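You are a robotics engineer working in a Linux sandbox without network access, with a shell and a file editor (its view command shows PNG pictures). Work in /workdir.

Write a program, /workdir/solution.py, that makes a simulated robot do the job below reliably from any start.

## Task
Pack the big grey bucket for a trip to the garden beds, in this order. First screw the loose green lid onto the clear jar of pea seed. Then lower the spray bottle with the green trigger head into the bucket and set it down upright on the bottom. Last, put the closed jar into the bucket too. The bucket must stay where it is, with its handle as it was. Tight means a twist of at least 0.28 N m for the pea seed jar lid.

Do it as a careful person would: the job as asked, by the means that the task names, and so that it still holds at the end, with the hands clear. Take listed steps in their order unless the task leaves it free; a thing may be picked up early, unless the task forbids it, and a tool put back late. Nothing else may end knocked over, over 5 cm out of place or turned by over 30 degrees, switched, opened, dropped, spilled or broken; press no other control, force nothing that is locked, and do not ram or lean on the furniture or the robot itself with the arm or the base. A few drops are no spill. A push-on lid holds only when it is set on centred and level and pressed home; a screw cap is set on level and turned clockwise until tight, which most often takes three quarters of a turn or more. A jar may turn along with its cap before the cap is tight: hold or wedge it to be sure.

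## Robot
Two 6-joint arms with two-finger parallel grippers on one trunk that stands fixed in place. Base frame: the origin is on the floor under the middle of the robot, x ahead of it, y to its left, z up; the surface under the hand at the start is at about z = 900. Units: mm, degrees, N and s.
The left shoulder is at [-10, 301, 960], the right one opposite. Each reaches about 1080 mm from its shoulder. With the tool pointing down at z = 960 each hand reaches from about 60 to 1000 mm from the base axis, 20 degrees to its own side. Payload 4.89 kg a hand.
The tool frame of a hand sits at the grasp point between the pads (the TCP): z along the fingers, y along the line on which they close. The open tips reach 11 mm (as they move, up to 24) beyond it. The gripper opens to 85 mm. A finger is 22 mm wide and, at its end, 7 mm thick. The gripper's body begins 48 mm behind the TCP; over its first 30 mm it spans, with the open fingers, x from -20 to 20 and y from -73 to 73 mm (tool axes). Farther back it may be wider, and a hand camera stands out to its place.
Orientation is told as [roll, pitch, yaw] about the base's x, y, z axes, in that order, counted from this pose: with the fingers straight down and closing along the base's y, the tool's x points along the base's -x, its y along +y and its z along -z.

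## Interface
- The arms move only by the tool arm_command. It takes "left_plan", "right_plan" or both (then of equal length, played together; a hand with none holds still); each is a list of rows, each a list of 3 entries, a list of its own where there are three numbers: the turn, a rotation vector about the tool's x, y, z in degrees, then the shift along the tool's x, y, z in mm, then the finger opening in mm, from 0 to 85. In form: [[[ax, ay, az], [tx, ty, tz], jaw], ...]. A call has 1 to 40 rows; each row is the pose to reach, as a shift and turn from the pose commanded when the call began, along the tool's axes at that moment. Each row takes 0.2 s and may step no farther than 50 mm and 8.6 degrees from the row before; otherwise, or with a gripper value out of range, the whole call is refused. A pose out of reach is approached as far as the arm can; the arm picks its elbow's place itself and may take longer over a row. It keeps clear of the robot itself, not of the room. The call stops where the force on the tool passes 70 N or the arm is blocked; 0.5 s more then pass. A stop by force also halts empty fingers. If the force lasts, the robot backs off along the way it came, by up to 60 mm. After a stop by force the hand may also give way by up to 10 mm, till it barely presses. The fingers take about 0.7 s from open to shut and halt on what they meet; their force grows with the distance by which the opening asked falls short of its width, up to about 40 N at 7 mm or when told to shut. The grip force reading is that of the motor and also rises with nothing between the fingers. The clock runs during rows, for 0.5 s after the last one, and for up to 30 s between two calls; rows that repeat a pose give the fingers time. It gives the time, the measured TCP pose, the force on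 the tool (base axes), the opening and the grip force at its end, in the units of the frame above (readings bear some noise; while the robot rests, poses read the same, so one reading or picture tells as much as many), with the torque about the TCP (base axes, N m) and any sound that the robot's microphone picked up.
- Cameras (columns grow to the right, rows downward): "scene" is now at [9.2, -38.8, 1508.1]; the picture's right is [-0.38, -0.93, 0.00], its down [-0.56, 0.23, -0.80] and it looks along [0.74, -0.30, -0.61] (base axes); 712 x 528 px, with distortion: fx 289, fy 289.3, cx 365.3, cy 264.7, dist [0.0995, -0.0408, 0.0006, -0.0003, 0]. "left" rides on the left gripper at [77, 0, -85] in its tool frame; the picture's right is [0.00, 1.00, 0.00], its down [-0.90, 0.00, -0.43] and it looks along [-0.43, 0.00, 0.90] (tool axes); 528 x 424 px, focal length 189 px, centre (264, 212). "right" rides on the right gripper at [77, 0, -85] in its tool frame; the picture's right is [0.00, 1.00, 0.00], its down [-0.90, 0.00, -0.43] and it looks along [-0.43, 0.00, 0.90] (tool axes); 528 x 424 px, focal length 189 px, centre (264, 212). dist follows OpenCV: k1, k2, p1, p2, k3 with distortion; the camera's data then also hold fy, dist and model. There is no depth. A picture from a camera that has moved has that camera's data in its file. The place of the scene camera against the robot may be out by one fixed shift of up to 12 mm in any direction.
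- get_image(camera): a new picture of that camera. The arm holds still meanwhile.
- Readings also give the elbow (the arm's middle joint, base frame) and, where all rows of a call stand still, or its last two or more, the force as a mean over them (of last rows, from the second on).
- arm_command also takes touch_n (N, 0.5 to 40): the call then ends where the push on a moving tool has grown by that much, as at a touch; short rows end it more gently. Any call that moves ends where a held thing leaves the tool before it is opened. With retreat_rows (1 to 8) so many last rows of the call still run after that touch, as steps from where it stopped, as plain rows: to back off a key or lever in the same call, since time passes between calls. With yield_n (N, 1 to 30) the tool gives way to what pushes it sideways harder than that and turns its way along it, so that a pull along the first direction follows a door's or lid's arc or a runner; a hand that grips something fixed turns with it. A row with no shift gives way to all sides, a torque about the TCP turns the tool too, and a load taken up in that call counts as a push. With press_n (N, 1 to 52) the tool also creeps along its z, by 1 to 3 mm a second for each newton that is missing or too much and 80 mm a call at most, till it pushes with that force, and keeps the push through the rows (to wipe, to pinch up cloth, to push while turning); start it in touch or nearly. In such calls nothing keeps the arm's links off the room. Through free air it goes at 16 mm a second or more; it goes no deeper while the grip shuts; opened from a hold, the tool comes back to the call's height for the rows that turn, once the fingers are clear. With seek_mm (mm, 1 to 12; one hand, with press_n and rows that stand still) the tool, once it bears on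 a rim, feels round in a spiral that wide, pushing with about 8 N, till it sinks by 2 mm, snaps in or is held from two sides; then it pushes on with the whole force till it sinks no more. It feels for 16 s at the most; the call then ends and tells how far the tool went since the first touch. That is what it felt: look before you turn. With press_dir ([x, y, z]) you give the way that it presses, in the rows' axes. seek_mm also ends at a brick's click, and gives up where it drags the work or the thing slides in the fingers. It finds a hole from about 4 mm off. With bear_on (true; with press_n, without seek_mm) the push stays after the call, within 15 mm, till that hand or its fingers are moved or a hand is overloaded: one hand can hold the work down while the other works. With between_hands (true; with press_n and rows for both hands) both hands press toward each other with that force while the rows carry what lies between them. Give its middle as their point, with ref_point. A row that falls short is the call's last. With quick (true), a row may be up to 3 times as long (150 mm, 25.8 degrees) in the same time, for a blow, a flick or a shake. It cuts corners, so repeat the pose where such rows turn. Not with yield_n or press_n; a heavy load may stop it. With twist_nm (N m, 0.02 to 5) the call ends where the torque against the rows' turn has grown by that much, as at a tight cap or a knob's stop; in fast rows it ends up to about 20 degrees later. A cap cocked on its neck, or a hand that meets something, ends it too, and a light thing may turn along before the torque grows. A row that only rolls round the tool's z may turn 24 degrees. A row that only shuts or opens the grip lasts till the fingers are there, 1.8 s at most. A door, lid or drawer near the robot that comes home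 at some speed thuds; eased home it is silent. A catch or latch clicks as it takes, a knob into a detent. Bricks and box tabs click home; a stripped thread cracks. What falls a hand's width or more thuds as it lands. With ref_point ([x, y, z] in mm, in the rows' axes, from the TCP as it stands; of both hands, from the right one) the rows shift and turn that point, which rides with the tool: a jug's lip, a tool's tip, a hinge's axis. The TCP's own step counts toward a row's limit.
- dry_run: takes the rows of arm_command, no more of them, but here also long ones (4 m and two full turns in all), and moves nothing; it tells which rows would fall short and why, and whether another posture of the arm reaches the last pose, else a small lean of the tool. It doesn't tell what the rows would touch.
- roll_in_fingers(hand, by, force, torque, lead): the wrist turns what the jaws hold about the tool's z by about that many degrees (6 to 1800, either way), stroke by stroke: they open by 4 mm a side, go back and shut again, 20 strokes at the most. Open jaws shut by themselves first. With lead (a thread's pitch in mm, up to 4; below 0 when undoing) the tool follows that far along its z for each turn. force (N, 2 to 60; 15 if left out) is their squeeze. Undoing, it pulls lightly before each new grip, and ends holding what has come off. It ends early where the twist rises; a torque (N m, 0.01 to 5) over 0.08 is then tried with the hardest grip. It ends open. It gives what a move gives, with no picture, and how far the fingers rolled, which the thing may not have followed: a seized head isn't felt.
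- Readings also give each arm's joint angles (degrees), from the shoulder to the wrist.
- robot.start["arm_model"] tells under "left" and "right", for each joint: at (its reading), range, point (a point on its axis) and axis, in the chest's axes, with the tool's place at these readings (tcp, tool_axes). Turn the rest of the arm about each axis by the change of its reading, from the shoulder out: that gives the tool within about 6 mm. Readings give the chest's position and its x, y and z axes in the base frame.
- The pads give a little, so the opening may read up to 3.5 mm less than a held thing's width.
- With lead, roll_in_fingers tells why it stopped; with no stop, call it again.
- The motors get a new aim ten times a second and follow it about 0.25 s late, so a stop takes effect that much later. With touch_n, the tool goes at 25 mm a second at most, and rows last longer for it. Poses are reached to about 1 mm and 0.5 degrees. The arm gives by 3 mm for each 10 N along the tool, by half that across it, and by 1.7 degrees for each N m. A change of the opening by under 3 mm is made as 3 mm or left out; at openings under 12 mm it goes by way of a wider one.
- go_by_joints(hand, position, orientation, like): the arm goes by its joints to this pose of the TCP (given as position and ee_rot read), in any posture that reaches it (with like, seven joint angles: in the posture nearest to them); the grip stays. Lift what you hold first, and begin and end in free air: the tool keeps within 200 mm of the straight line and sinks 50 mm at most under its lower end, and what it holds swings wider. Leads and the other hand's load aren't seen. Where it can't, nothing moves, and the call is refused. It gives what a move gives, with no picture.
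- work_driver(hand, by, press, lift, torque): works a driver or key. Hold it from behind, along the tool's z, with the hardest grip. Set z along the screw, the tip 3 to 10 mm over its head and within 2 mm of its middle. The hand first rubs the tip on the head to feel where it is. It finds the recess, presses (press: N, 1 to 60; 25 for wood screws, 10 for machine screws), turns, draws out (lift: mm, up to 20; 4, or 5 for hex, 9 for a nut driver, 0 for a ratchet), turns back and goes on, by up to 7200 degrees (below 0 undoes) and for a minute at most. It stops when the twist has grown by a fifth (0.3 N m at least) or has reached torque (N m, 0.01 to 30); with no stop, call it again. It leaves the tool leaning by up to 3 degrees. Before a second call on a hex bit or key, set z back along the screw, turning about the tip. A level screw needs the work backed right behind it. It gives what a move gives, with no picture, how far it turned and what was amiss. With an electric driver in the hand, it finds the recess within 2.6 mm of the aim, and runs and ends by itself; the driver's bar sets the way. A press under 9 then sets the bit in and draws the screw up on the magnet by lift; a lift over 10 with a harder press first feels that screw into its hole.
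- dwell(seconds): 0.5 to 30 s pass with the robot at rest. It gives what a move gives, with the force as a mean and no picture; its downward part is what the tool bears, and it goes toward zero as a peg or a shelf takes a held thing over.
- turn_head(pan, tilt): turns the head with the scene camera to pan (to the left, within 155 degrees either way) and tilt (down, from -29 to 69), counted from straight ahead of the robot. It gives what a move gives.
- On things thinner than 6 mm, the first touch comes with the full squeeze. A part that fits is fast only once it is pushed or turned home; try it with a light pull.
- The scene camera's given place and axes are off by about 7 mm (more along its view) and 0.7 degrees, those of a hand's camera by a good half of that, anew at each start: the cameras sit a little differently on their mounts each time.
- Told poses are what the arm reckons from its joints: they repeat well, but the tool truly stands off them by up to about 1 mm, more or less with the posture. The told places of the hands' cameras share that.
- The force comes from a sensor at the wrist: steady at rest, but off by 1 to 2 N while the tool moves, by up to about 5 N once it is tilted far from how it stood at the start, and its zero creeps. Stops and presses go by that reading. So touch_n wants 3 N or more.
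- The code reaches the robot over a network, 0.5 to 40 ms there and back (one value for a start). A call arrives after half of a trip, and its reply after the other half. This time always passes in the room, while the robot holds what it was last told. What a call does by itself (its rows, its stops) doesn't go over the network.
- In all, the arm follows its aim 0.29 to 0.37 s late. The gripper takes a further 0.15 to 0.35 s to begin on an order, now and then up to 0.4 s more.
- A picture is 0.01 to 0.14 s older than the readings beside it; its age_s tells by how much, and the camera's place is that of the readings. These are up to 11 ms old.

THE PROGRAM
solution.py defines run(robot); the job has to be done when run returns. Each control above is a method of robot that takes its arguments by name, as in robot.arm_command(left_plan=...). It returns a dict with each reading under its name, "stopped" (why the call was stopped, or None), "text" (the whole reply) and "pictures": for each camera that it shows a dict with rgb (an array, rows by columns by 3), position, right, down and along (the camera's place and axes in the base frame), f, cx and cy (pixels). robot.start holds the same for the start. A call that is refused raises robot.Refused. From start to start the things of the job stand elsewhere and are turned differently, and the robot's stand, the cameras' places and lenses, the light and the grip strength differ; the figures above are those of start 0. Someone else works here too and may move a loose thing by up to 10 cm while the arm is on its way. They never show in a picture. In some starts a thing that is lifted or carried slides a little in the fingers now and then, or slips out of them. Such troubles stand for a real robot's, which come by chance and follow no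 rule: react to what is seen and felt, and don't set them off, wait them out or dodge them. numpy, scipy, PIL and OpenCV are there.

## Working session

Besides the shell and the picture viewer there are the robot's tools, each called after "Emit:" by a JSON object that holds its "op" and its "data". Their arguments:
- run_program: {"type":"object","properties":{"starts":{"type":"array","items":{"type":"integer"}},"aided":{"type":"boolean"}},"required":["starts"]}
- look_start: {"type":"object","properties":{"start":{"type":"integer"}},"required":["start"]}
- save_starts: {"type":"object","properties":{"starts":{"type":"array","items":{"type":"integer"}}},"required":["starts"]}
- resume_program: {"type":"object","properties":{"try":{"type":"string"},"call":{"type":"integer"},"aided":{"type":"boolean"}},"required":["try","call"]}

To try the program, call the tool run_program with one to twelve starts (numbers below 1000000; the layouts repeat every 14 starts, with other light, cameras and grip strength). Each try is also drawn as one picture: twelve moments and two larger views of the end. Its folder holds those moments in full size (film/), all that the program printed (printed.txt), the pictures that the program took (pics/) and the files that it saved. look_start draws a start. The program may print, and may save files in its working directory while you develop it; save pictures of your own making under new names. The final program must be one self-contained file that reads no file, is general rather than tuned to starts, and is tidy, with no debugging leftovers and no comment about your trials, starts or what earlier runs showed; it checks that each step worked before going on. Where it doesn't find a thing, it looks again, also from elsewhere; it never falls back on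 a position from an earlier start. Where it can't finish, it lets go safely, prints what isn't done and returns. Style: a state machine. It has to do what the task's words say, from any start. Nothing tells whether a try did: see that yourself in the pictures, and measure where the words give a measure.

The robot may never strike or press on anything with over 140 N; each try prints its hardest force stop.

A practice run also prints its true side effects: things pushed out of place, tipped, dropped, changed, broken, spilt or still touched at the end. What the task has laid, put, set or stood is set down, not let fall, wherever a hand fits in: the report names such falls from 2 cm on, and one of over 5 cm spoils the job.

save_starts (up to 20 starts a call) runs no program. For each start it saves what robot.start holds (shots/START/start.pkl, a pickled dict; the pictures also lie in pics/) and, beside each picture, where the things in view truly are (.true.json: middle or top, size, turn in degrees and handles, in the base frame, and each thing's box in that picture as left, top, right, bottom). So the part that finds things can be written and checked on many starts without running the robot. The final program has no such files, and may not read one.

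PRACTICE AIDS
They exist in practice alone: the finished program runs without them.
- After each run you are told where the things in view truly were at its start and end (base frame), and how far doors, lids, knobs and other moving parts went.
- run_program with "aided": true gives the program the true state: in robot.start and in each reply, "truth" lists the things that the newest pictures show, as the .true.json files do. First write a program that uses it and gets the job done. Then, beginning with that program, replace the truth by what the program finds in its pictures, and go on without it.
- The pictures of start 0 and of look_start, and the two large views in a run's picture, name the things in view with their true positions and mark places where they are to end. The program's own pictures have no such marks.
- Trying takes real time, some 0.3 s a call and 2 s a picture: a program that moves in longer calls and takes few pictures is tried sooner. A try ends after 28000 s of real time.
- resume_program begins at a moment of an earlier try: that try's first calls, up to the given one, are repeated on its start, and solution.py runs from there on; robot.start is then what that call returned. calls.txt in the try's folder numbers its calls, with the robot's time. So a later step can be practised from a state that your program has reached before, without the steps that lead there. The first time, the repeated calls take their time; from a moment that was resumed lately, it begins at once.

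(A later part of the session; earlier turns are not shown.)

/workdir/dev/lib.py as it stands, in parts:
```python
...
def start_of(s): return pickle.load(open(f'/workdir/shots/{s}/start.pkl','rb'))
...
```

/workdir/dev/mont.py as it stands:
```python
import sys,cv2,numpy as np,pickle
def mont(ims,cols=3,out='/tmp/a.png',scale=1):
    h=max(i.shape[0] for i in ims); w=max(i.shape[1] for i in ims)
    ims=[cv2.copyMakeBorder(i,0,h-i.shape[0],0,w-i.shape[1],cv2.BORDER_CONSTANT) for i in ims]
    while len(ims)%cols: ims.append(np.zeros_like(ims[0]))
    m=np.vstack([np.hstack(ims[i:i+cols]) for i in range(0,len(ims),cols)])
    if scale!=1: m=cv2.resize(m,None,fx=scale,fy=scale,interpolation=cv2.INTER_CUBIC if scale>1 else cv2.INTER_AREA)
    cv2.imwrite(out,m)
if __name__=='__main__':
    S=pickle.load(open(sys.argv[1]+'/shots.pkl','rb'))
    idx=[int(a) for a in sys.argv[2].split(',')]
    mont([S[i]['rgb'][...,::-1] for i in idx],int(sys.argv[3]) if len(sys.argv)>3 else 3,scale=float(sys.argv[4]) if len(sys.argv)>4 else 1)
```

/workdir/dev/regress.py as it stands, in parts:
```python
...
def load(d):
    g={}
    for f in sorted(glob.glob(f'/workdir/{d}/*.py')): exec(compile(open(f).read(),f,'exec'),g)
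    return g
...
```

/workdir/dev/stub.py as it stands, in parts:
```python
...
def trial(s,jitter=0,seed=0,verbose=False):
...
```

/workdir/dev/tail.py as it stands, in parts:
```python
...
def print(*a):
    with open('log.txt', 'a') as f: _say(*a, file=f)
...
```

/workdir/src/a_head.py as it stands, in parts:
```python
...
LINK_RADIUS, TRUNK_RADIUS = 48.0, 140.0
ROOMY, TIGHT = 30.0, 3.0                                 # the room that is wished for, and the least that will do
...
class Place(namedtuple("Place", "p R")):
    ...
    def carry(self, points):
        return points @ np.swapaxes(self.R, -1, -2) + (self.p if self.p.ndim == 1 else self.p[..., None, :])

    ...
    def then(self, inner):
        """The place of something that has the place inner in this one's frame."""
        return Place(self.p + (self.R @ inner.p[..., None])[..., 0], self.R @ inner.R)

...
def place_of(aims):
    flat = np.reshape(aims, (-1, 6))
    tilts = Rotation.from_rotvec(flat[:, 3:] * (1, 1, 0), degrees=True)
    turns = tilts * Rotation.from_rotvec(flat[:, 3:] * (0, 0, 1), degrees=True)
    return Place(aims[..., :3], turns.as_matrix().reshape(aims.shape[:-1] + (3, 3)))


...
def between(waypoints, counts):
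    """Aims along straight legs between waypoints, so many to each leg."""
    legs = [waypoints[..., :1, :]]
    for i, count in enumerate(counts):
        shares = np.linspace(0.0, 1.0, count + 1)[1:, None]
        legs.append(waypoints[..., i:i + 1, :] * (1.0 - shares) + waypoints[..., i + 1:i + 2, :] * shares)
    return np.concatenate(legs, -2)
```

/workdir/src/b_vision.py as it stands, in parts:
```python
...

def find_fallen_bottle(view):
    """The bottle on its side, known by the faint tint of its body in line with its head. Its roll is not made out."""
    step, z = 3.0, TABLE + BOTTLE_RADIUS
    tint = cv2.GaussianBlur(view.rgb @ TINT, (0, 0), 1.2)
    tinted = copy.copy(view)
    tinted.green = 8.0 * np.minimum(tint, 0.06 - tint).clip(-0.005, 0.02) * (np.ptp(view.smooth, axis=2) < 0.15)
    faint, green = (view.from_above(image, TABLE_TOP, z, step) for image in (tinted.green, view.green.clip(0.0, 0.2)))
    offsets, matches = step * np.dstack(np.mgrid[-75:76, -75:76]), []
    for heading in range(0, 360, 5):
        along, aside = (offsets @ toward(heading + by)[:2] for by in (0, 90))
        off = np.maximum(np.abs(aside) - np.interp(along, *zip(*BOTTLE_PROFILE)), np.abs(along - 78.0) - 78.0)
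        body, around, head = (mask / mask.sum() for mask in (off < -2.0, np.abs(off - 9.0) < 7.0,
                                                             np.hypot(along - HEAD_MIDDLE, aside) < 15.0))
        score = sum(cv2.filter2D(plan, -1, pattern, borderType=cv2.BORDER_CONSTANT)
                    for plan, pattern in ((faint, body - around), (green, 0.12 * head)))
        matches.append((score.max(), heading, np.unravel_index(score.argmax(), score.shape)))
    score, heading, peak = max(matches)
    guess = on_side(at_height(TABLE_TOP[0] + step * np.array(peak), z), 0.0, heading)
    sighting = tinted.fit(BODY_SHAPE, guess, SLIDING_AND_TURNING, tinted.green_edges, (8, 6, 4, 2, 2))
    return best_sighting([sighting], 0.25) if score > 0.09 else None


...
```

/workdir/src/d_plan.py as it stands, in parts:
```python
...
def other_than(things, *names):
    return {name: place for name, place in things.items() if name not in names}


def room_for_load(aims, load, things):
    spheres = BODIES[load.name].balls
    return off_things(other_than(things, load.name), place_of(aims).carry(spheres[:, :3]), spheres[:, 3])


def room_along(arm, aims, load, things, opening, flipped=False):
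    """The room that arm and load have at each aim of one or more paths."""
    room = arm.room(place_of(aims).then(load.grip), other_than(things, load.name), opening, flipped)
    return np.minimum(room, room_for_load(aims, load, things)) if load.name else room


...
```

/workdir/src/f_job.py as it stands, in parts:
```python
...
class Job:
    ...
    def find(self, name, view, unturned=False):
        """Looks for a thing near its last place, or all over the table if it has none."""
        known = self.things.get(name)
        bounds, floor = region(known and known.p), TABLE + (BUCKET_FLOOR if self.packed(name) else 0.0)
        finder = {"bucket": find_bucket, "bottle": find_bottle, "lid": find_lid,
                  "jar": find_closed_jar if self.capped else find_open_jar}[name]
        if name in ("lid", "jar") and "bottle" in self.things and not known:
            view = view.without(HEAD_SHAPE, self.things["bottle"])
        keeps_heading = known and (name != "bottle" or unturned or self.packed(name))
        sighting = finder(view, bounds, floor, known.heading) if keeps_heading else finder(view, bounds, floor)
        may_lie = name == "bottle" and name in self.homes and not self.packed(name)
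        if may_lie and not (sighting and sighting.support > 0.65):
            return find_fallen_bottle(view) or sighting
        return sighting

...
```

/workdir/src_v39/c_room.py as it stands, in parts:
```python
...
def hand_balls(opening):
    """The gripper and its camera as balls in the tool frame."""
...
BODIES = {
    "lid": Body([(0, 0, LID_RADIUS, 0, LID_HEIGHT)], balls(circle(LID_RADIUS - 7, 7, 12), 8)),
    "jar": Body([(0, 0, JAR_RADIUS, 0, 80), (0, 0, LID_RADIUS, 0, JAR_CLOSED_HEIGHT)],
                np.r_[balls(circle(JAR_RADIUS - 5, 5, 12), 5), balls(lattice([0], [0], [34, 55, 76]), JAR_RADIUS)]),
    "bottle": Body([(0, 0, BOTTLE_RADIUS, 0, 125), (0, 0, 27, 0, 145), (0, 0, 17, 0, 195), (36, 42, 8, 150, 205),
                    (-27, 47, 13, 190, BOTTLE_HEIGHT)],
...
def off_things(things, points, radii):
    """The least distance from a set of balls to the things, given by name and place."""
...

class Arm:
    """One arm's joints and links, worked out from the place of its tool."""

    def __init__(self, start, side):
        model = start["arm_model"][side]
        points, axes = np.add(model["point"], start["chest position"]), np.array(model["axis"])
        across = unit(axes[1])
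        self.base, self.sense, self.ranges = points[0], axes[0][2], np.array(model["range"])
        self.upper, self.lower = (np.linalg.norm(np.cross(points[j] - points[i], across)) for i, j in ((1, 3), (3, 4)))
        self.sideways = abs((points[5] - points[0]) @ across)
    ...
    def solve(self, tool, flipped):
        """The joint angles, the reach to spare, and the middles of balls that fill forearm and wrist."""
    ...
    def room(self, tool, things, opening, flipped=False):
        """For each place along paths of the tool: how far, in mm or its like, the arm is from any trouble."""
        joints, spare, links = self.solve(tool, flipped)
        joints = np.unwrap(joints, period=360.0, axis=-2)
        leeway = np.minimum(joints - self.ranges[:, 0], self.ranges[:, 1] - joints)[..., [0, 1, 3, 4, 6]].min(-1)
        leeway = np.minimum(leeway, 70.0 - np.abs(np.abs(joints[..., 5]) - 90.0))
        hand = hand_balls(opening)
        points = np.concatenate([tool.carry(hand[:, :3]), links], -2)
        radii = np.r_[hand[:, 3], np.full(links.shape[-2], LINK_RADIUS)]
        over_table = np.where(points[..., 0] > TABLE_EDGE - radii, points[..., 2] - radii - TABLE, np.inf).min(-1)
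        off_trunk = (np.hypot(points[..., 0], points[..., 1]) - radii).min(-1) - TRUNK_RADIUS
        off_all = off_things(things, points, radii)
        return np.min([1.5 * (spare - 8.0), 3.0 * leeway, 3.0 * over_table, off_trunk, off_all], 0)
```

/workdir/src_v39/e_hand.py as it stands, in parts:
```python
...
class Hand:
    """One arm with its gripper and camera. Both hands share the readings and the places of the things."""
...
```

```bash
cd /workdir; cat dev/stub_bottle.py; cat dev/both.sh; cat dev/stub.py; cat dev/fault_tip.py dev/fault_tip_run.py; cat dev/tail.py; ls runs | tail -5
```

```text
src=open('/workdir/dev/stub.py').read().split("if __name__")[0]
src=src.replace("else 934 if s.T[name].tilt>45","else (937 if name=='bottle' else 934) if s.T[name].tilt>45").replace("(57.,24.,67.6,67.)","(57.,24.,67.6,67.,72.)")
src=src.replace("s.gap[h]=24. if name=='bottle'","s.gap[h]=(24. if s.T[name].local(t.p)[2]>150 else 72.) if name=='bottle'").replace("at_height(P.p,934)","at_height(P.p,937 if name=='bottle' else 934)")
src=src.replace("key=lambda n:apart(s.T[n].p,t.p)","key=lambda n:apart(s.T[n].carry(70*UP),t.p)")
exec(src)
MOST_VISITS=4
def trial(s,seed,verbose=False):
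    global F,VERBOSE,print; VERBOSE=verbose
    T=layout(s); rng=np.random.default_rng(seed*100+s); p0=T['bottle'].p
    while True:
        foot=at_height(p0+rng.uniform(0,90)*toward(rng.uniform(0,360)),937); h=rng.uniform(-180,180); line=[foot+k*toward(h) for k in(0,60,120,215)]
        if all(q[0]>380 and apart(q,T['bucket'].p)>150 and apart(q,T['jar'].p)>80 for q in line): break
    T['bottle']=on_side(foot,0,h); what=f"{foot[:2]} h {h:.0f} dist {min(apart(q,T['bucket'].p) for q in line):.0f}"
    F=Fake(start_of(s),T); F.plans=[]; job=Job(F); job.capped=job.closed=True; job.calibrated={job.left,job.right}; t=time.time()
    F.said=[]; _p=print; print=lambda *a,**k: (F.said.append(' '.join(map(str,a))), verbose and _p(*a))
    info=[]; sd=job.set_down
    def set_down(hand,path): info.append((round(180-hand.load.grip.tilt),np.round(path[-1][[0,1,5]]).tolist())); return sd(hand,path)
    job.set_down=set_down; job.pack_jar=lambda: F.said.append('Done')
    job.run(); print=_p
    print(s,seed,what,info[:-1],'calls',F.n,'cpu',round(time.time()-t),' | '.join(F.said[:2]+F.said[-1:])[:250] if len(F.said)>1 or not F.said[0].startswith('Done') else 'ok',flush=True)
if len(sys.argv)>3: trial(int(sys.argv[1]),int(sys.argv[2]),True)
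else:
    for seed in range(int(sys.argv[2])):
        for s in range(int(sys.argv[1]),14,2): trial(s,seed)
#!/bin/bash
cd /workdir; (OMP_NUM_THREADS=1 python3 dev/stub.py 0 $1 $2 > /tmp/o0 2>&1 & OMP_NUM_THREADS=1 python3 dev/stub.py 1 $1 $2 > /tmp/o1 2>&1; wait); cat /tmp/o0 /tmp/o1
"""Kinematic stand-in for the robot with perfect sight: checks the planning only."""
exec(open('/workdir/dev/lib.py').read())
import traceback
LIDS=dict(enumerate([(600,180),(600,180),(650,230),(600,180),(600,230),(600,230),(600,280),(650,280),(600,180),(550,230),(550,280),(550,230),(600,180),(550,280)]))
class Refused(Exception): pass
class Fake:
    Refused=Refused
    def __init__(s,start,T):
        s.start=start; s.T=T; s.n=0; s.t=0; s.job=None; s.worst={}
        s.arm={h:Arm(start,h) for h in ('left','right')}; s.flip=dict(left=False,right=False); s.gap=dict(left=85.,right=85.)
        s.tool={h:Place(np.array(start[h+'_position']),Rotation.from_euler('xyz',start[h+'_ee_rot'],degrees=True).as_matrix()@FINGERS_DOWN) for h in s.arm}
        s.held=dict(left=None,right=None); s.twist=0; s.turned=0
    def rep(s,stopped=None):
        r=dict(stopped=stopped,text='',pictures=s.start['pictures']); s.n+=1
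        for h,t in s.tool.items():
            r[h+'_position']=t.p.tolist(); r[h+'_ee_rot']=Rotation.from_matrix(t.R@FINGERS_DOWN).as_euler('xyz',degrees=True).tolist()
            r[h+'_finger_gap']=s.gap[h]; r[h+'_joint angles']=s.arm[h].solve(t,s.flip[h])[0].tolist()
            r[h+'_wrist_torque']=[0,0,s.twist*(-1 if h=='right' else 1)]; r[h+'_wrist_force']=[0,0,0]
        return r
    def get_image(s,camera): return s.rep()
    def turn_head(s,**k): return s.rep()
    def go_by_joints(s,hand,position,orientation,like):
        s.tool[hand]=Place(np.array(position),Rotation.from_euler('xyz',orientation,degrees=True).as_matrix()@FINGERS_DOWN); s.flip[hand]=like[5]<0; return s.rep()
    def arm_command(s,left_plan=None,right_plan=None,**k):
        h='left' if left_plan else 'right'; rows=left_plan or right_plan; t0=s.tool[h]; assert len(rows)<=40
        pa=0; pw=np.zeros(3); pd=np.zeros(3); q0=s.arm[h].solve(t0,s.flip[h])[0]
        for w,d,g in rows:
            assert np.linalg.norm(np.subtract(d,pd))<=50 and np.linalg.norm(np.subtract(w,pw))<=8.6,(w,pw,d,pd); pw,pd=w,d; s.t+=0.2
            t=t0.then(Place(np.array(d),turn(w,1.0))); q,spare,_=s.arm[h].solve(t,s.flip[h])
            if spare<0 or abs(q[6])>175 or abs(q[6]-q0[6])>90: return s.rep()
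            q0=q; s.tool[h]=t
            if s.held[h]:
                name,grip=s.held[h]; s.T[name]=t.then(grip.inverse())
                if 'ref_point' in k:
                    da=np.linalg.norm(w)-pa; pa=np.linalg.norm(w); s.turned+=da; s.tool[h]=Place(t.p-UP*0.011*da,t.R); t0=Place(t0.p-UP*0.011*da,t0.R)
                    s.twist=max(0,s.turned-250)*0.019; s.T['lid']=standing(*s.T['jar'].p[:2],991.6)
                    if s.twist>k.get('twist_nm',9): return s.rep('the torque grew')
                elif 'touch_n' in k:
                    floor=994.5 if name=='lid' and apart(s.T['lid'].p,s.T['jar'].p)<30 else 904 if apart(s.T[name].p,s.T['bucket'].p)<100 else 934 if s.T[name].tilt>45 else 900
                    if s.T[name].p[2]<floor+0.5: return s.rep('touch')
            if g>0: s.gap[h]=g; s.held[h]=None
            elif s.gap[h] not in (57.,24.,67.6,67.):
                name=min([n for n in s.T if n!='bucket'],key=lambda n:apart(s.T[n].p,t.p)+(0 if n!='lid' else 5 if h=='right' or s.twist else -5))
                if s.flip[h]: s.gap[h]=67.6
                else: s.gap[h]=24. if name=='bottle' else 67. if name=='jar' and s.T[name].local(t.p)[2]<85 else 57.; s.held[h]=(name,s.T[name].inverse().then(t))
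                if name=='jar' and not s.flip[h]: s.T.pop('lid',None)
        return s.rep()
def NOTE(tag,*a):
    if tag=='state': F.state=a[0]
    if tag=='plan': F.plans.append([round(float(x),1) if isinstance(x,float) else x for x in a if not isinstance(x,np.ndarray)])
    if VERBOSE and tag not in('in hand','twist'): print('  ',tag,*[x for x in a if not isinstance(x,Job)])
def _find(self,name,view,*a,**k):
    P=F.T[name]
    if P.tilt>45: return Sighting(place_of(aim(at_height(P.p,934),heading_of(P.R[:,2]),-90.)),1.0,view,None)
    return Sighting(standing(*P.p,P.heading if name=='bottle' else self.things[name].heading if name in self.things else 0),1.0,view,None)
Job.find=_find
View.__init__=lambda s,p,c: None
View.adjust=lambda s,e,p,f,k: p
View.fit=lambda s,sh,g,*a: Sighting(g,1.0,s,None)
Camera.__init__=lambda s,p: None
def is_hollow(l): return False
def calibrate(c,S): return S[-1].place
def find_in_hand(view,tool,grip,*a): return Sighting(grip,1.0,view,None)
View.without=lambda s,*a: s
def trial(s,jitter=0,seed=0,verbose=False):
    global F,VERBOSE; VERBOSE=verbose
    T=layout(s); T['lid']=standing(*LIDS.get(s%14,(600,180))); rng=np.random.default_rng(seed*100+s); what=''
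    if jitter:
        R=dict(jar=34,lid=29,bottle=57,bucket=150)
        while True:
            n=rng.choice(['jar','bottle','lid','jar','bottle','bucket'][:5+(jitter>1)]); d=rng.uniform(50,100)*toward(rng.uniform(0,360)); p=T[n].p+d
            if p[0]>385 and all(apart(p,T[m].p)>R[n]+R[m]+25 for m in T if m!=n): break
        T[n]=standing(*p,T[n].heading+rng.uniform(-40,40)); what=f'{n} {p[:2]}'
    F=Fake(start_of(s),T); F.plans=[]; job=Job(F); t=time.time()
    global print
    F.said=[]; _p=print; print=lambda *a,**k: (F.said.append(' '.join(map(str,a))), verbose and _p(*a))
    try: job.run(); res=' | '.join(F.said[:4])[:300] if not verbose and len(F.said)>1 else ''
    except Exception: res=F.state+' '+' '.join(l.strip() for l in traceback.format_exc().split('\n')[-14:] if l.startswith(('    self','    hand','Trouble','Ass','    sight')))[-260:] if not verbose else traceback.format_exc()
    print=_p
    print(s,seed,what,'calls',F.n,'cpu',round(time.time()-t),F.plans,res,flush=True)
if __name__=='__main__':
    if len(sys.argv)>4: trial(*map(int,sys.argv[1:4]),True)
    else:
        for seed in range(int(sys.argv[3])):
            for s in range(int(sys.argv[1]),14,2): trial(s,int(sys.argv[2]),seed)

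_rng = np.random.default_rng(); _done = set()
def _tip(self):
    hand = self.right
    self.locate_from_side(hand, "bottle")
    plan = max((plan_head_grip(hand.arm, self.things, side, 180) for side in (0, 180)), key=lambda p: p.room)
    self.take(hand, plan.load)
    here = hand.aim
    for k in range(300):
        b = _rng.uniform(0, 360); p = here[:3] + np.r_[_rng.uniform(-100, 20), _rng.uniform(-30, 100), 40]
        goal = aim(p, here[5] + _rng.uniform(-30, 30), _rng.uniform(46, 56), b + 180)
        line = [p + k * toward(b) for k in (0, 80, 160, 230)]
        if all(470 < q[0] < 850 and -560 < q[1] and apart(q, self.things['bucket'].p) > 175 and apart(q, self.things['jar'].p) > 90 for q in line) \
           and hand.room(between(np.array([raised(here, 40), goal]), (8,))).min() > 10: break
    else: print('no injection'); return
    hand.go([raised(here, 40), goal]); hand.set_fingers(85); hand.keep_still(); hand.load = NO_LOAD
    print('INJECTED tip toward', b, goal); self.things['bottle'] = place_of(goal)
    del self.things['bottle']; hand.follow([raised(short_of(hand.tool, 60), 110)], step=20.0); hand.trail = []; hand.park()

_n = [0]
def measure(self):
    hand = self.right
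    if hand not in self.calibrated: self.calibrate_camera(hand)
    else: self.locate(hand, 'jar')
    self.locate(hand, 'bucket'); self.locate(hand, 'bottle')
    if self.things['bottle'].tilt > 45: _n[0] = 9
    if _n[0] < 3:
        _n[0] += 1; _tip(self); raise Trouble('INJECTED')
    return self.pack_bottle
Job.measure = measure
def pack_jar(self): print('Bottle packed')
Job.pack_jar = pack_jar


# ===== development harness =====
import pickle, traceback
np.set_printoptions(suppress=True, linewidth=220, precision=1)
_NAMES = {'pea seed jar': 'jar', 'pea seed jar lid': 'lid', 'plant mister': 'bottle', 'bucket': 'bucket'}
_say = print
def print(*a):
    with open('log.txt', 'a') as f: _say(*a, file=f)
class _Spy:
    def __init__(s, robot):
        s._r = robot; s.start = robot.start; s.Refused = robot.Refused; s.truth = {}; s.shots = []; s.n = 0; s.state = ''; s.job = None; s.last = dict(robot.start)
        s._take(robot.start)
    def _take(s, rep):
        s.last.update(rep); s.fresh = set()
        for t in rep.get('truth') or []:
            if isinstance(t, dict) and t.get('yaw') is not None and t['name'] in _NAMES: s.truth[_NAMES[t['name']]] = t; s.fresh.add(_NAMES[t['name']])
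    def __getattr__(s, name):
        f = getattr(s._r, name)
        def g(**kw):
            rep = f(**kw); s.n += 1; s._take(rep)
            if name == 'get_image':
                pic = dict(rep['pictures'][kw['camera']]); j = s.job
                hand = {'left': j.left, 'right': j.right}.get(kw['camera'])
                cam = hand.camera if hand else j.scene
                pic.update(cam=kw['camera'], state=s.state, n=s.n, truth={k: s.truth[k] for k in s.fresh}, offset=cam.offset.copy(), white=cam.white.copy(),
                           things={k: tuple(v) for k, v in j.things.items()}, readings={k: v for k, v in s.last.items() if k.startswith(('left_', 'right_'))},
                           load=hand and (hand.load.name, tuple(hand.load.grip)), capped=j.capped)
                s.shots.append(pic)
            else:
                known = ('time_s','left_','right_','chest','head pan','left joints','right joints')
                extra = [l[:200] for l in rep['text'].split('\n') if l.strip() and not l.startswith(known)]
                extra = [l[:100] for l in extra]
                if extra: print('   #%d' % s.n, name, extra)
            return rep
        return g
def _true(name):
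    t = _S.truth.get(name)
    if not t: return None
    c = np.array(t['centre'], float); h = t['yaw']
    if name == 'bottle': h = wrap(h + 180); c = c - 10 * toward(h)
    return np.r_[c[:2], t['foot_top_z'][0], h, t['tilt']]
def _fmt(x):
    if isinstance(x, Sighting): return f'<{aim_of(x.place)} sup {x.support:.2f}>'
    if isinstance(x, (float, np.floating)): return f'{x:.2f}'
    if isinstance(x, str): return x[:60]
    return str(x)
def NOTE(tag, *a):
    if tag == 'state':
        _S.state = a[0]
        print(f'== {a[0]} #{_S.n} t={_S.last.get("time_s")}')
    elif tag == 'in hand':
        name, hand, s = a
        if s is None: s = Sighting(hand.load.grip, -1.0, None, None)
        seen = aim_of(hand.tool.then(s.place.inverse()))
        print(f'   [{len(_S.shots)-1}] in hand {name} gap {hand.gap} F {hand.reading("finger_force")} {hand.reading("wrist_force")} believed {hand.aim} seen {seen} sup {s.support:.2f} true {_true(name)}')
    else: print('  ', tag, *map(_fmt, a))
_find = Job.find
def _spied_find(self, name, view, *a, **k):
    s = _find(self, name, view, *a, **k); t = _true(name)
    if s is None: print(f'   [{len(_S.shots)-1}] {name} NOT FOUND true {t}')
    else: print(f'   [{len(_S.shots)-1}] {name} {np.r_[s.place.p[:2], s.place.heading]}{' LYING' if s.place.tilt > 45 else ''} sup {s.support:.2f}', '' if t is None else f'err {np.r_[s.place.carry(51.5 * UP * (name == "jar"))[:2] - t[:2], wrap(s.place.heading - t[3]) if name == "bottle" else 0]}')
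    return s
Job.find = _spied_find
def run(robot):
    global _S
    _S = _Spy(robot); job = _S.job = Job(_S)
    try: job.run()
    except Exception: print(traceback.format_exc()[-900:]); _say(_S.state, traceback.format_exc()[-150:])
    pickle.dump(_S.shots, open('shots.pkl', 'wb'))
042_start21
042_start23
042_start24
042_start25
042_start26
```

```bash
cd /workdir; cat dev/lib.py; for s in 15 20 24; do echo "--- $s"; ls runs/042_start$s; grep -n -B6 -A3 -E "stopped|would meet" runs/042_start$s/log.txt | cut -c1-260 | head -40; done; tail -3 runs/042_start15/calls.txt | cut -c1-400
```

```text
import sys,pickle,json,time,glob; sys.path.insert(0,'/workdir/dev')
from mont import mont
for _f in sorted(glob.glob('/workdir/src/*.py')): exec(compile(open(_f).read(),_f,'exec'))
np.set_printoptions(suppress=True,linewidth=200,precision=1)
def start_of(s): return pickle.load(open(f'/workdir/shots/{s}/start.pkl','rb'))
def layout(s):
    T={}
    for f in glob.glob(f'/workdir/shots/{s}/pics/*.true.json'):
        for t in json.load(open(f))['things']:
            if t.get('yaw') is not None: T[t['name']]=t
    b=T['plant mister']; h=b['yaw']+180; c=np.array(b['centre'][:2])-10*toward(h)[:2]
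    return dict(jar=standing(*T['pea seed jar']['centre'][:2]),bucket=standing(*T['bucket']['centre'][:2]),bottle=standing(*c,TABLE,wrap(h)))
def viewof(p):
    c=Camera.__new__(Camera); c.offset=p['offset']; c.white=p['white']; return View(p,c)
def toolof(p):
    r=p['readings']; h=p['cam']
    return Place(np.array(r[h+'_position']),Rotation.from_euler('xyz',r[h+'_ee_rot'],degrees=True).as_matrix()@FINGERS_DOWN)
def shots(run): return pickle.load(open(f'/workdir/runs/{run}/shots.pkl','rb'))
def true_bottle(t):
    h=t['yaw']+180; c=np.array(t['centre'])-10*toward(h); return standing(c[0],c[1],t['foot_top_z'][0],h)
def crop(v,shape,place,edges=None,size=260,half=None,gain=200):
    o=v.outline(shape,place); c=(o.pixels.min(0)+o.pixels.max(0))/2; half=half or max(20,np.ptp(o.pixels,axis=0).max()*0.75); k=size/(2*half)
    M=np.array([[k,0,size/2-k*c[0]],[0,k,size/2-k*c[1]]])
    im=cv2.warpAffine((np.clip(v.rgb[...,::-1]*gain,0,255)).astype(np.uint8),M,(size,size),flags=cv2.INTER_CUBIC)
    for q in o.pixels: cv2.circle(im,tuple(np.round(M@[*q,1]).astype(int)),0,(255,0,255),-1)
    if edges is not None:
        for q in edges.pixels: cv2.circle(im,tuple(np.round(M@[*q,1]).astype(int)),0,(0,255,255),-1)
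    return im
--- 15
calls.txt
film
film.png
log.txt
pics
printed.txt
shots.pkl
solution.py
28-   [13] bottle [ 623.4 -208.5  -33.2] LYING sup 0.71 err [-93.2  62.9 -90.2]
29-== pack_bottle #44 t=95.2
30-   [14] bottle [ 623.9 -209.3  -33.3] LYING sup 0.71 err [-92.7  62.1 -90.3]
31-== stand_bottle #46 t=98.8
32-   [15] bottle [ 621.2 -207.6  -33.2] LYING sup 0.53 err [-95.4  63.8 -90.2]
33-   grip 73.50 [-0.7 -0.2  0.7] [ 0.  -0.1  0. ]
34:   #56 arm_command ['the right forearm leant on something, up to 87 N', 'hardest press of base, trunk or arm so far: 86 N', 'stops so far: 1, the hardest at 106 N', 'stopped in row 16 (right hand): the force on the tool passed its limit at 106 N (the readin
35:stand_bottle: the right arm was stopped: stopped in row 16 (right hand): the force on the tool passed its limit at 106 N (the readings are from after the stop); the commanded pose is now the measured one
36-== recover #56 t=127.8
37-   #57 arm_command ['the right forearm leant on something, up to 8 N', 'hardest press of base, trunk or arm so far: 86 N', 'stops so far: 1, the hardest at 106 N']
38-   #58 arm_command ['the right forearm leant on something, up to 7 N', 'heard: thud, thud, thud', 'hardest press of base, trunk or arm so far: 86 N', 'stops so far: 1, the hardest at 106 N']
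39-   #59 arm_command ['hardest press of base, trunk or arm so far: 86 N', 'stops so far: 1, the hardest at 106 N']
40-   #60 arm_command ['hardest press of base, trunk or arm so far: 86 N', 'stops so far: 1, the hardest at 106 N']
41:recover: the right arm was stopped: it fell short of its path
42-== recover #60 t=139.6
43-   #61 arm_command ['hardest press of base, trunk or arm so far: 86 N', 'stops so far: 1, the hardest at 106 N']
44-   #62 arm_command ['hardest press of base, trunk or arm so far: 86 N', 'stops so far: 1, the hardest at 106 N']
--- 20
calls.txt
film
film.png
log.txt
pics
printed.txt
shots.pkl
solution.py
29-== pack_bottle #45 t=98.7
30-   [14] bottle [ 557.5 -200.4  -59.7] LYING sup 0.70 err [-61.1  93.6  90.3]
31-== stand_bottle #47 t=101.0
32-   [15] bottle [ 559.6 -202.3  -59.9] LYING sup 0.46 err [-59.   91.7  90.1]
33-   grip 73.20 [-0.5 -0.5  1.7] [0.2 0.3 0.2]
34-   #56 arm_command ['the right forearm leant on something, up to 22 N']
35:   #57 arm_command ['the right forearm leant on something, up to 85 N', 'heard: click', 'hardest press of base, trunk or arm so far: 48 N', 'stops so far: 1, the hardest at 94 N', 'stopped in row 6 (right hand): the force on the tool passed its limit at 94 
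36:stand_bottle: the right arm was stopped: stopped in row 6 (right hand): the force on the tool passed its limit at 94 N (the readings are from after the stop); the commanded pose is now the measured one
37-== recover #57 t=127.4
38-   #58 arm_command ['the right forearm leant on something, up to 13 N', 'hardest press of base, trunk or arm so far: 48 N', 'stops so far: 1, the hardest at 94 N']
39-   #59 arm_command ["right hand out of reach, approached as far as the arm can: row 1 (row 1: the arm can't take that pos", 'the right forearm leant on something, up to 12 N', 'hardest press of base, trunk or arm so far: 48 N', 'stops so far: 1, the hardest
40-   #60 arm_command ['hardest press of base, trunk or arm so far: 48 N', 'stops so far: 1, the hardest at 94 N']
41-   #61 arm_command ['the right forearm leant on something, up to 5 N', 'heard: thud, thud', 'hardest press of base, trunk or arm so far: 48 N', 'stops so far: 1, the hardest at 94 N']
42:recover: the right arm was stopped: it fell short of its path
43-== recover #61 t=139.4
44-   #62 arm_command ['hardest press of base, trunk or arm so far: 48 N', 'stops so far: 1, the hardest at 94 N']
45-   #63 arm_command ['hardest press of base, trunk or arm so far: 48 N', 'stops so far: 1, the hardest at 94 N']
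--- 24
calls.txt
film
film.png
log.txt
pics
printed.txt
shots.pkl
solution.py
27-   [13] bottle [ 567.3 -294.1  -20.5] LYING sup 0.71 err [-102.3   41.3  -90.5]
28-== pack_bottle #46 t=99.2
29-   [14] bottle [ 565.8 -294.7  -20. ] LYING sup 0.56 err [-103.8   40.7  -90. ]
30-== stand_bottle #48 t=103.5
31-   [15] bottle [ 565.8 -294.6  -20.3] LYING sup 0.62 err [-103.8   40.8  -90.3]
32-   grip 73.70 [0.1 0.8 1. ] [-0.1 -0.   0. ]
33:   #57 arm_command ['right hand out of reach, approached as far as the arm can: row 26 (row 26: the arm would meet the ro']
34-stand_bottle: row 1 steps farther than a row can; nothing moved
35-== recover #57 t=127.8
36:   #63 arm_command ['stopped in row 19 (right hand): the force on the tool changed by as much as was asked; the commanded']
37:   touch stopped in row 19 (right hand): the force on the tool change [ 566.9 -294.4  937.7   30.9   84.1  -19.8] [-0.3  0.6 -2.1]
38-== survey #69 t=157.4
39-   [19] bottle [ 568.5 -298.   -20.3] LYING sup 0.78 err [-101.1   36.4  -90.3]
40-   [19] jar [450.2  -9.9   0. ] sup 1.00 err [-1.8  1.1  0. ]
--
45-   [22] bottle [ 566.7 -293.5  -20.2] LYING sup 0.76 err [-102.8   40.9  -90.2]
46-== pack_bottle #79 t=173.3
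47-   [23] bottle [ 564.9 -293.7  -19.8] LYING sup 0.60 err [-104.7   40.7  -89.8]
48-== stand_bottle #81 t=177.6
49-   [24] bottle [ 565.8 -294.1  -19.9] LYING sup 0.59 err [-103.8   40.3  -89.9]
50-   grip 73.20 [0.  0.4 0.7] [-0.1 -0.   0. ]
51:   #90 arm_command ['right hand out of reach, approached as far as the arm can: row 26 (row 26: the arm would meet the ro']
52-stand_bottle: row 1 steps farther than a row can; nothing moved
53-== recover #90 t=201.9
54:   #96 arm_command ['stopped in row 14 (right hand): the force on the tool changed by as much as was asked; the commanded']
55:   touch stopped in row 14 (right hand): the force on the tool change [ 565.8 -293.9  944.8   30.6   84.1  -19.5] [ 0.4  0.4 -3.8]
56-== survey #102 t=230.9
57-   [28] bottle [ 563.3 -293.5  -20.3] LYING sup 0.77 err [-99.3  35.9 -90.3]
58-   [28] jar [450.2  -9.8   0. ] sup 1.00 err [-1.8  1.2  0. ]
--
63-   [31] bottle [ 558.6 -287.5  -20.7] LYING sup 0.77 err [-104.    41.9  -90.7]
64-== pack_bottle #112 t=247.1
65-   [32] bottle [ 560.9 -289.2  -20.7] LYING sup 0.56 err [-101.7   40.2  -90.7]
66-== stand_bottle #114 t=251.5
67-   [33] bottle [ 560.2 -289.8  -20.2] LYING sup 0.53 err [-102.4   39.6  -90.2]
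68-   grip 73.20 [0.9 0.6 1.4] [-0.1  0.1  0. ]
69:   #123 arm_command ['right hand out of reach, approached as far as the arm can: row 26 (row 26: the arm would meet the ro']
70-stand_bottle: row 1 steps farther than a row can; nothing moved
71-== recover #123 t=276.0
72:   #129 arm_command ['stopped in row 18 (right hand): the force on the tool changed by as much as was asked; the commanded']
311 681.6 s arm_command
312 688.1 s arm_command
313 691.6 s arm_command
```

```bash
cd /workdir; cat > /tmp/fa.py <<'E'
src=open('/workdir/dev/stub.py').read().split("if __name__")[0]
exec(src)
def seg(points,radii,links):
    a,b=links[0],links[7]; u=(b-a); t=np.clip((points-a)@u/(u@u),0,1)
    return (np.linalg.norm(points-a-t[:,None]*u,axis=1)-radii-LINK_RADIUS)
W={}
_cmd=Hand.follow
def follow(self,waypoints,*a,**k):
    here=self.aim; w=np.array(waypoints,float); w[:,5]-=360*round((w[0,5]-here[5])/360)
    path=between(np.r_[[here],w],[12]*len(w))
    for q in path:
        tool=place_of(q).then(self.load.grip); links=self.arm.solve(tool,self.flipped)[2]
        hb=hand_balls(self.opening or self.gap)
        d=seg(tool.carry(hb[:,:3]),hb[:,3],links)
        key=(F.state,'hand'); 
        if d.min()<W.get(key,(1e9,))[0]: W[key]=(round(d.min()),hb[d.argmin()].round())
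        if self.load.name:
            B=BODIES[self.load.name].balls; d=seg(place_of(q).carry(B[:,:3]),B[:,3],links); key=(F.state,'load')
            if d.min()<W.get(key,(1e9,))[0]: W[key]=(round(d.min()),B[d.argmin()].round())
    return _cmd(self,waypoints,*a,**k)
Hand.follow=follow
for s in range(int(sys.argv[1]),14,2): trial(s)
for k,v in W.items(): print(k,v)
E
(OMP_NUM_THREADS=1 python3 /tmp/fa.py 0 > /tmp/o0 2>&1 & OMP_NUM_THREADS=1 python3 /tmp/fa.py 1 > /tmp/o1 2>&1; wait); cat /tmp/o0 /tmp/o1
python3 - <<'E'
exec(open('/workdir/dev/lib.py').read())
a=Arm(start_of(0),'right'); print(a.upper,a.lower,a.sideways,a.wrist,a.hand,a.base,a.ranges)
E
```

```text
0 0  calls 134 cpu 14 [[11.0], ['right', 9.6]] 
2 0  calls 137 cpu 13 [[13.7], ['right', 14.0]] 
4 0  calls 139 cpu 14 [[12.9], ['right', 14.9]] 
6 0  calls 136 cpu 13 [[13.5], ['right', 14.7]] 
8 0  calls 136 cpu 13 [[13.6], ['right', 14.0]] 
10 0  calls 138 cpu 13 [[13.7], ['right', 14.2]] 
12 0  calls 142 cpu 13 [[13.9], ['right', 14.8]] 
('survey', 'hand') (79, array([   0.,    0., -240.,   40.]))
('measure', 'hand') (79, array([   0.,    0., -240.,   40.]))
('take_lid', 'hand') (79, array([   0.,    0., -240.,   40.]))
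('take_lid', 'load') (241, array([-11.,  19.,   7.,   8.]))
('hold_jar', 'hand') (76, array([   0.,    0., -215.,   40.]))
('seat_lid', 'hand') (79, array([   0.,    0., -240.,   40.]))
('seat_lid', 'load') (241, array([ 19., -11.,   7.,   8.]))
('leave_jar', 'hand') (76, array([   0.,    0., -215.,   40.]))
('pack_bottle', 'hand') (26, array([  89.,    7., -110.,    8.]))
('pack_bottle', 'load') (132, array([ 45.,   0., 212.,  14.]))
('pack_jar', 'hand') (69, array([   0.,    0., -190.,   40.]))
('pack_jar', 'load') (224, array([ 0.,  0., 76., 34.]))
('inspect', 'hand') (79, array([   0.,    0., -240.,   40.]))
1 0  calls 136 cpu 14 [[11.4], ['left', 14.6]] 
3 0  calls 152 cpu 14 [[14.0], ['right', 14.7]] 
5 0  calls 146 cpu 13 [[13.9], ['right', 14.2]] 
7 0  calls 144 cpu 15 [[12.1], ['right', 14.5]] 
9 0  calls 146 cpu 13 [[13.6], ['right', 14.2]] 
11 0  calls 144 cpu 13 [[13.8], ['right', 14.9]] 
13 0  calls 136 cpu 12 [[13.8], ['right', 14.1]] 
('survey', 'hand') (79, array([   0.,    0., -240.,   40.]))
('measure', 'hand') (76, array([   0.,    0., -215.,   40.]))
('take_lid', 'hand') (79, array([   0.,    0., -240.,   40.]))
('take_lid', 'load') (241, array([-11.,  19.,   7.,   8.]))
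('hold_jar', 'hand') (71, array([   0.,    0., -190.,   40.]))
('seat_lid', 'hand') (79, array([   0.,    0., -240.,   40.]))
('seat_lid', 'load') (241, array([ 19., -11.,   7.,   8.]))
('leave_jar', 'hand') (71, array([   0.,    0., -190.,   40.]))
('pack_bottle', 'hand') (27, array([  89.,    7., -110.,    8.]))
('pack_bottle', 'load') (146, array([-24.,   0., 212.,  14.]))
('pack_jar', 'hand') (65, array([   0.,    0., -165.,   40.]))
('pack_jar', 'load') (220, array([ 0.,  0., 76., 34.]))
('inspect', 'hand') (79, array([   0.,    0., -240.,   40.]))
('screw_lid', 'hand') (79, array([   0.,    0., -240.,   40.]))
('screw_lid', 'load') (241, array([ 19., -11.,   7.,   8.]))
424.964161095941 392.0127491038194 134.0081934514359 99.94045791395794 242.0079400000001 [  60.2 -420.   960. ] [[-170.  170.]
 [ -95.  112.]
 [   0.    0.]
 [   2.  164.]
 [ -66.  273.]
 [-170.  170.]
 [-175.  175.]]
```

```bash
cd /workdir; python3 - <<'E'
import re
def sub(f,a,b):
    s=open(f).read(); assert s.count(a)==1,(f,a,s.count(a)); open(f,'w').write(s.replace(a,b))
sub('src/c_room.py','''class Arm:
    """One arm's joints''','''def off_forearm(links, points, radii):
    """The least distance from a set of balls to the forearm, which fills the first eight of an arm's links."""
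    forearm, offsets = links[..., 7:8, :] - links[..., :1, :], points - links[..., :1, :]
    shares = np.clip(np.sum(offsets * forearm, -1) / np.sum(forearm * forearm, -1), 0.0, 1.0)
    return (np.linalg.norm(offsets - shares[..., None] * forearm, axis=-1) - radii).min(-1) - LINK_RADIUS


class Arm:
    """One arm's joints''')
sub('src/c_room.py','''        off_all = off_things(things, points, radii)
        return np.min([1.5 * (spare - 8.0), 3.0 * leeway, 3.0 * over_table, off_trunk, off_all], 0)''',
'''        off_all = off_things(things, points, radii)
        off_itself = off_forearm(links, points[..., :len(hand), :], hand[:, 3])
        return np.min([1.5 * (spare - 8.0), 3.0 * leeway, 3.0 * over_table, off_trunk, off_all, 1.5 * off_itself], 0)''')
sub('src/d_plan.py','''    room = arm.room(place_of(aims).then(load.grip), other_than(things, load.name), opening, flipped)
    return np.minimum(room, room_for_load(aims, load, things)) if load.name else room
''','''    places = place_of(aims)
    tools = places.then(load.grip)
    room = arm.room(tools, other_than(things, load.name), opening, flipped)
    if not load.name:
        return room
    spheres = BODIES[load.name].balls
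    off_arm = off_forearm(arm.solve(tools, flipped)[2], places.carry(spheres[:, :3]), spheres[:, 3])
    return np.min([room, room_for_load(aims, load, things), off_arm - 2.0 * ROOMY], 0)
''')
sub('src/b_vision.py','''def find_fallen_bottle(view):
    """The bottle on its side''','''def find_fallen_bottle(view, headings):
    """The bottle on its side''')
sub('src/b_vision.py','''    for heading in range(0, 360, 5):
        along, aside''','''    for heading in headings:
        along, aside''')
sub('src/f_job.py','''            return find_fallen_bottle(view) or sighting
''','''            headings = known.heading + np.arange(-30, 31, 5) if unturned else range(0, 360, 5)
            return find_fallen_bottle(view, headings) or sighting
''')
E
(OMP_NUM_THREADS=1 python3 dev/stub_bottle.py 0 3 > /tmp/o0 2>&1 & OMP_NUM_THREADS=1 python3 dev/stub_bottle.py 1 3 > /tmp/o1 2>&1; wait); cat /tmp/o0 /tmp/o1
```

```text
0 0 [ 838.1 -420.1] h -165 dist 305 [(80, [540.0, -300.0, -205.0])] calls 71 cpu 10 ok
2 0 [ 608.2 -240.7] h 113 dist 247 [(80, [540.0, -300.0, 113.0])] calls 71 cpu 10 ok
4 0 [ 678.1 -583.6] h 171 dist 480 [(80, [540.0, -300.0, 151.0])] calls 71 cpu 10 ok
6 0 [ 481.6 -230. ] h -47 dist 375 [(80, [482.0, -230.0, -47.0]), (80, [482.0, -230.0, -47.0]), (80, [482.0, -230.0, -47.0])] calls 133 cpu 20 stand_bottle: the right arm has no clear way to go | stand_bottle: the right arm has no clear way to go | Not done: packing the bottle, packing the jar, the last check
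8 0 [ 681.6 -412.8] h -65 dist 396 [(80, [682.0, -413.0, -65.0]), (80, [682.0, -413.0, -65.0]), (80, [682.0, -413.0, -65.0])] calls 122 cpu 21 stand_bottle: the right arm has no clear way to go | stand_bottle: the right arm has no clear way to go | Not done: packing the bottle, packing the jar, the last check
10 0 [ 539.5 -401.6] h -27 dist 499 [(70, [540.0, -300.0, -27.0])] calls 67 cpu 10 ok
12 0 [ 652.3 -504.6] h -112 dist 488 [(80, [540.0, -220.0, -252.0])] calls 71 cpu 13 ok
0 1 [ 783.5 -519.8] h -76 dist 403 [(80, [783.0, -520.0, -76.0]), (80, [783.0, -520.0, -76.0]), (80, [783.0, -520.0, -76.0])] calls 127 cpu 22 stand_bottle: the right arm has no clear way to go | stand_bottle: the right arm has no clear way to go | Not done: packing the bottle, packing the jar, the last check
2 1 [ 602.9 -270.6] h 117 dist 260 [(80, [540.0, -300.0, 117.0])] calls 72 cpu 10 ok
4 1 [ 735.9 -648.2] h -102 dist 536 [(80, [736.0, -648.0, -102.0]), (80, [736.0, -648.0, -102.0]), (80, [736.0, -648.0, -102.0])] calls 129 cpu 19 stand_bottle: the right arm has no clear way to go | stand_bottle: the right arm has no clear way to go | Not done: packing the bottle, packing the jar, the last check
6 1 [ 594.  -248.1] h -136 dist 315 [(80, [540.0, -300.0, -196.0])] calls 69 cpu 10 ok
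8 1 [ 600.4 -467.3] h -138 dist 482 [(80, [540.0, -300.0, -218.0])] calls 67 cpu 9 ok
10 1 [ 422.2 -356.1] h 77 dist 335 [(80, [540.0, -300.0, 97.0])] calls 69 cpu 9 ok
12 1 [ 636.8 -505.9] h 108 dist 350 [(80, [540.0, -300.0, 108.0])] calls 68 cpu 10 ok
0 2 [ 815.2 -526.9] h -169 dist 410 [(80, [540.0, -300.0, -209.0])] calls 70 cpu 10 ok
2 2 [ 586.  -252.3] h 114 dist 271 [(80, [540.0, -300.0, 114.0])] calls 69 cpu 10 ok
4 2 [ 781.1 -622.3] h 43 dist 396 [(80, [540.0, -300.0, 103.0])] calls 69 cpu 9 ok
6 2 [ 557.3 -329. ] h 46 dist 201 [(80, [540.0, -300.0, 106.0])] calls 71 cpu 9 ok
8 2 [ 616.7 -488.6] h -105 dist 493 [(80, [617.0, -489.0, -105.0]), (80, [617.0, -489.0, -105.0]), (80, [617.0, -489.0, -105.0])] calls 121 cpu 20 stand_bottle: the right arm has no clear way to go | stand_bottle: the right arm has no clear way to go | Not done: packing the bottle, packing the jar, the last check
10 2 [ 479.4 -409. ] h -31 dist 533 [(80, [479.0, -409.0, -31.0]), (80, [479.0, -409.0, -31.0]), (80, [479.0, -409.0, -31.0])] calls 136 cpu 19 stand_bottle: the right arm has no clear way to go | stand_bottle: the right arm has no clear way to go | Not done: packing the bottle, packing the jar, the last check
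12 2 [ 616.6 -447.7] h -6 dist 425 [(70, [540.0, -300.0, -26.0])] calls 67 cpu 9 ok
1 0 [ 613.1 -333.4] h -128 dist 464 [(80, [540.0, -300.0, -228.0])] calls 67 cpu 11 ok
3 0 [ 686.1 -321. ] h 108 dist 155 [(80, [540.0, -300.0, 108.0])] calls 71 cpu 10 ok
5 0 [ 539.2 -415. ] h 6 dist 397 [(80, [540.0, -300.0, 106.0])] calls 70 cpu 9 ok
7 0 [ 791.1 -500.8] h 99 dist 218 [(80, [540.0, -300.0, 99.0])] calls 69 cpu 10 ok
9 0 [ 842.7 -449.3] h 37 dist 332 [(80, [540.0, -300.0, 117.0])] calls 72 cpu 10 ok
11 0 [ 757.5 -439.8] h 37 dist 331 [(80, [540.0, -300.0, 97.0])] calls 71 cpu 11 ok
13 0 [ 645.5 -465.2] h 112 dist 377 [(80, [540.0, -300.0, 112.0])] calls 66 cpu 10 ok
1 1 [ 576.2 -338.2] h 65 dist 275 [(80, [540.0, -300.0, 105.0])] calls 65 cpu 11 ok
3 1 [ 689.9 -300.9] h -114 dist 235 [(80, [540.0, -300.0, -254.0])] calls 72 cpu 14 ok
5 1 [ 570.8 -350.4] h -145 dist 407 [(80, [540.0, -300.0, -205.0])] calls 70 cpu 10 ok
7 1 [ 688.4 -458.8] h 1 dist 386 [(80, [540.0, -300.0, 101.0])] calls 72 cpu 10 ok
9 1 [ 887.3 -566.6] h 90 dist 287 [(80, [540.0, -300.0, 90.0])] calls 70 cpu 10 ok
11 1 [ 775.8 -427.7] h 2 dist 354 [(80, [540.0, -300.0, 102.0])] calls 70 cpu 10 ok
13 1 [ 601.4 -398.6] h -128 dist 477 [(80, [540.0, -300.0, -228.0])] calls 69 cpu 10 ok
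1 2 [ 482.4 -339.6] h -4 dist 452 [(70, [540.0, -300.0, -24.0])] calls 65 cpu 10 ok
3 2 [ 646.2 -270.4] h -149 dist 227 [(80, [540.0, -300.0, -189.0])] calls 70 cpu 10 ok
5 2 [ 524.6 -266.4] h 116 dist 343 [(80, [540.0, -300.0, 116.0])] calls 70 cpu 10 ok
7 2 [ 721.4 -466.1] h 138 dist 334 [(80, [540.0, -300.0, 138.0])] calls 68 cpu 10 ok
9 2 [ 838.5 -538.4] h 67 dist 292 [(80, [540.0, -300.0, 107.0])] calls 70 cpu 10 ok
11 2 [ 740.2 -411.9] h -105 dist 331 [(80, [740.0, -412.0, -105.0]), (80, [740.0, -412.0, -105.0]), (80, [740.0, -412.0, -105.0])] calls 130 cpu 21 stand_bottle: the right arm has no clear way to go | stand_bottle: the right arm has no clear way to go | Not done: packing the bottle, packing the jar, the last check
13 2 [ 581.6 -460.1] h -34 dist 542 [(80, [582.0, -460.0, -34.0]), (80, [582.0, -460.0, -34.0]), (80, [582.0, -460.0, -34.0])] calls 130 cpu 20 stand_bottle: the right arm has no clear way to go | stand_bottle: the right arm has no clear way to go | Not done: packing the bottle, packing the jar, the last check
```

```bash
cd /workdir; dev/both.sh 0 1
```

```text
0 0  calls 134 cpu 17 [[11.0], ['right', 9.6]] 
2 0  calls 137 cpu 18 [[13.7], ['right', 14.0]] 
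4 0  calls 139 cpu 17 [[12.9], ['right', 14.9]] 
6 0  calls 136 cpu 16 [[13.5], ['right', 14.7]] 
8 0  calls 136 cpu 16 [[13.6], ['right', 14.0]] 
10 0  calls 138 cpu 16 [[13.7], ['right', 14.2]] 
12 0  calls 142 cpu 17 [[13.9], ['right', 14.8]] 
1 0  calls 136 cpu 19 [[11.4], ['left', 14.6]] 
3 0  calls 152 cpu 19 [[14.0], ['right', 14.7]] 
5 0  calls 146 cpu 17 [[13.9], ['right', 14.2]] 
7 0  calls 144 cpu 17 [[12.1], ['right', 14.5]] 
9 0  calls 146 cpu 16 [[13.6], ['right', 14.2]] 
11 0  calls 144 cpu 17 [[13.8], ['right', 14.9]] 
13 0  calls 136 cpu 16 [[13.8], ['right', 14.1]] 
```

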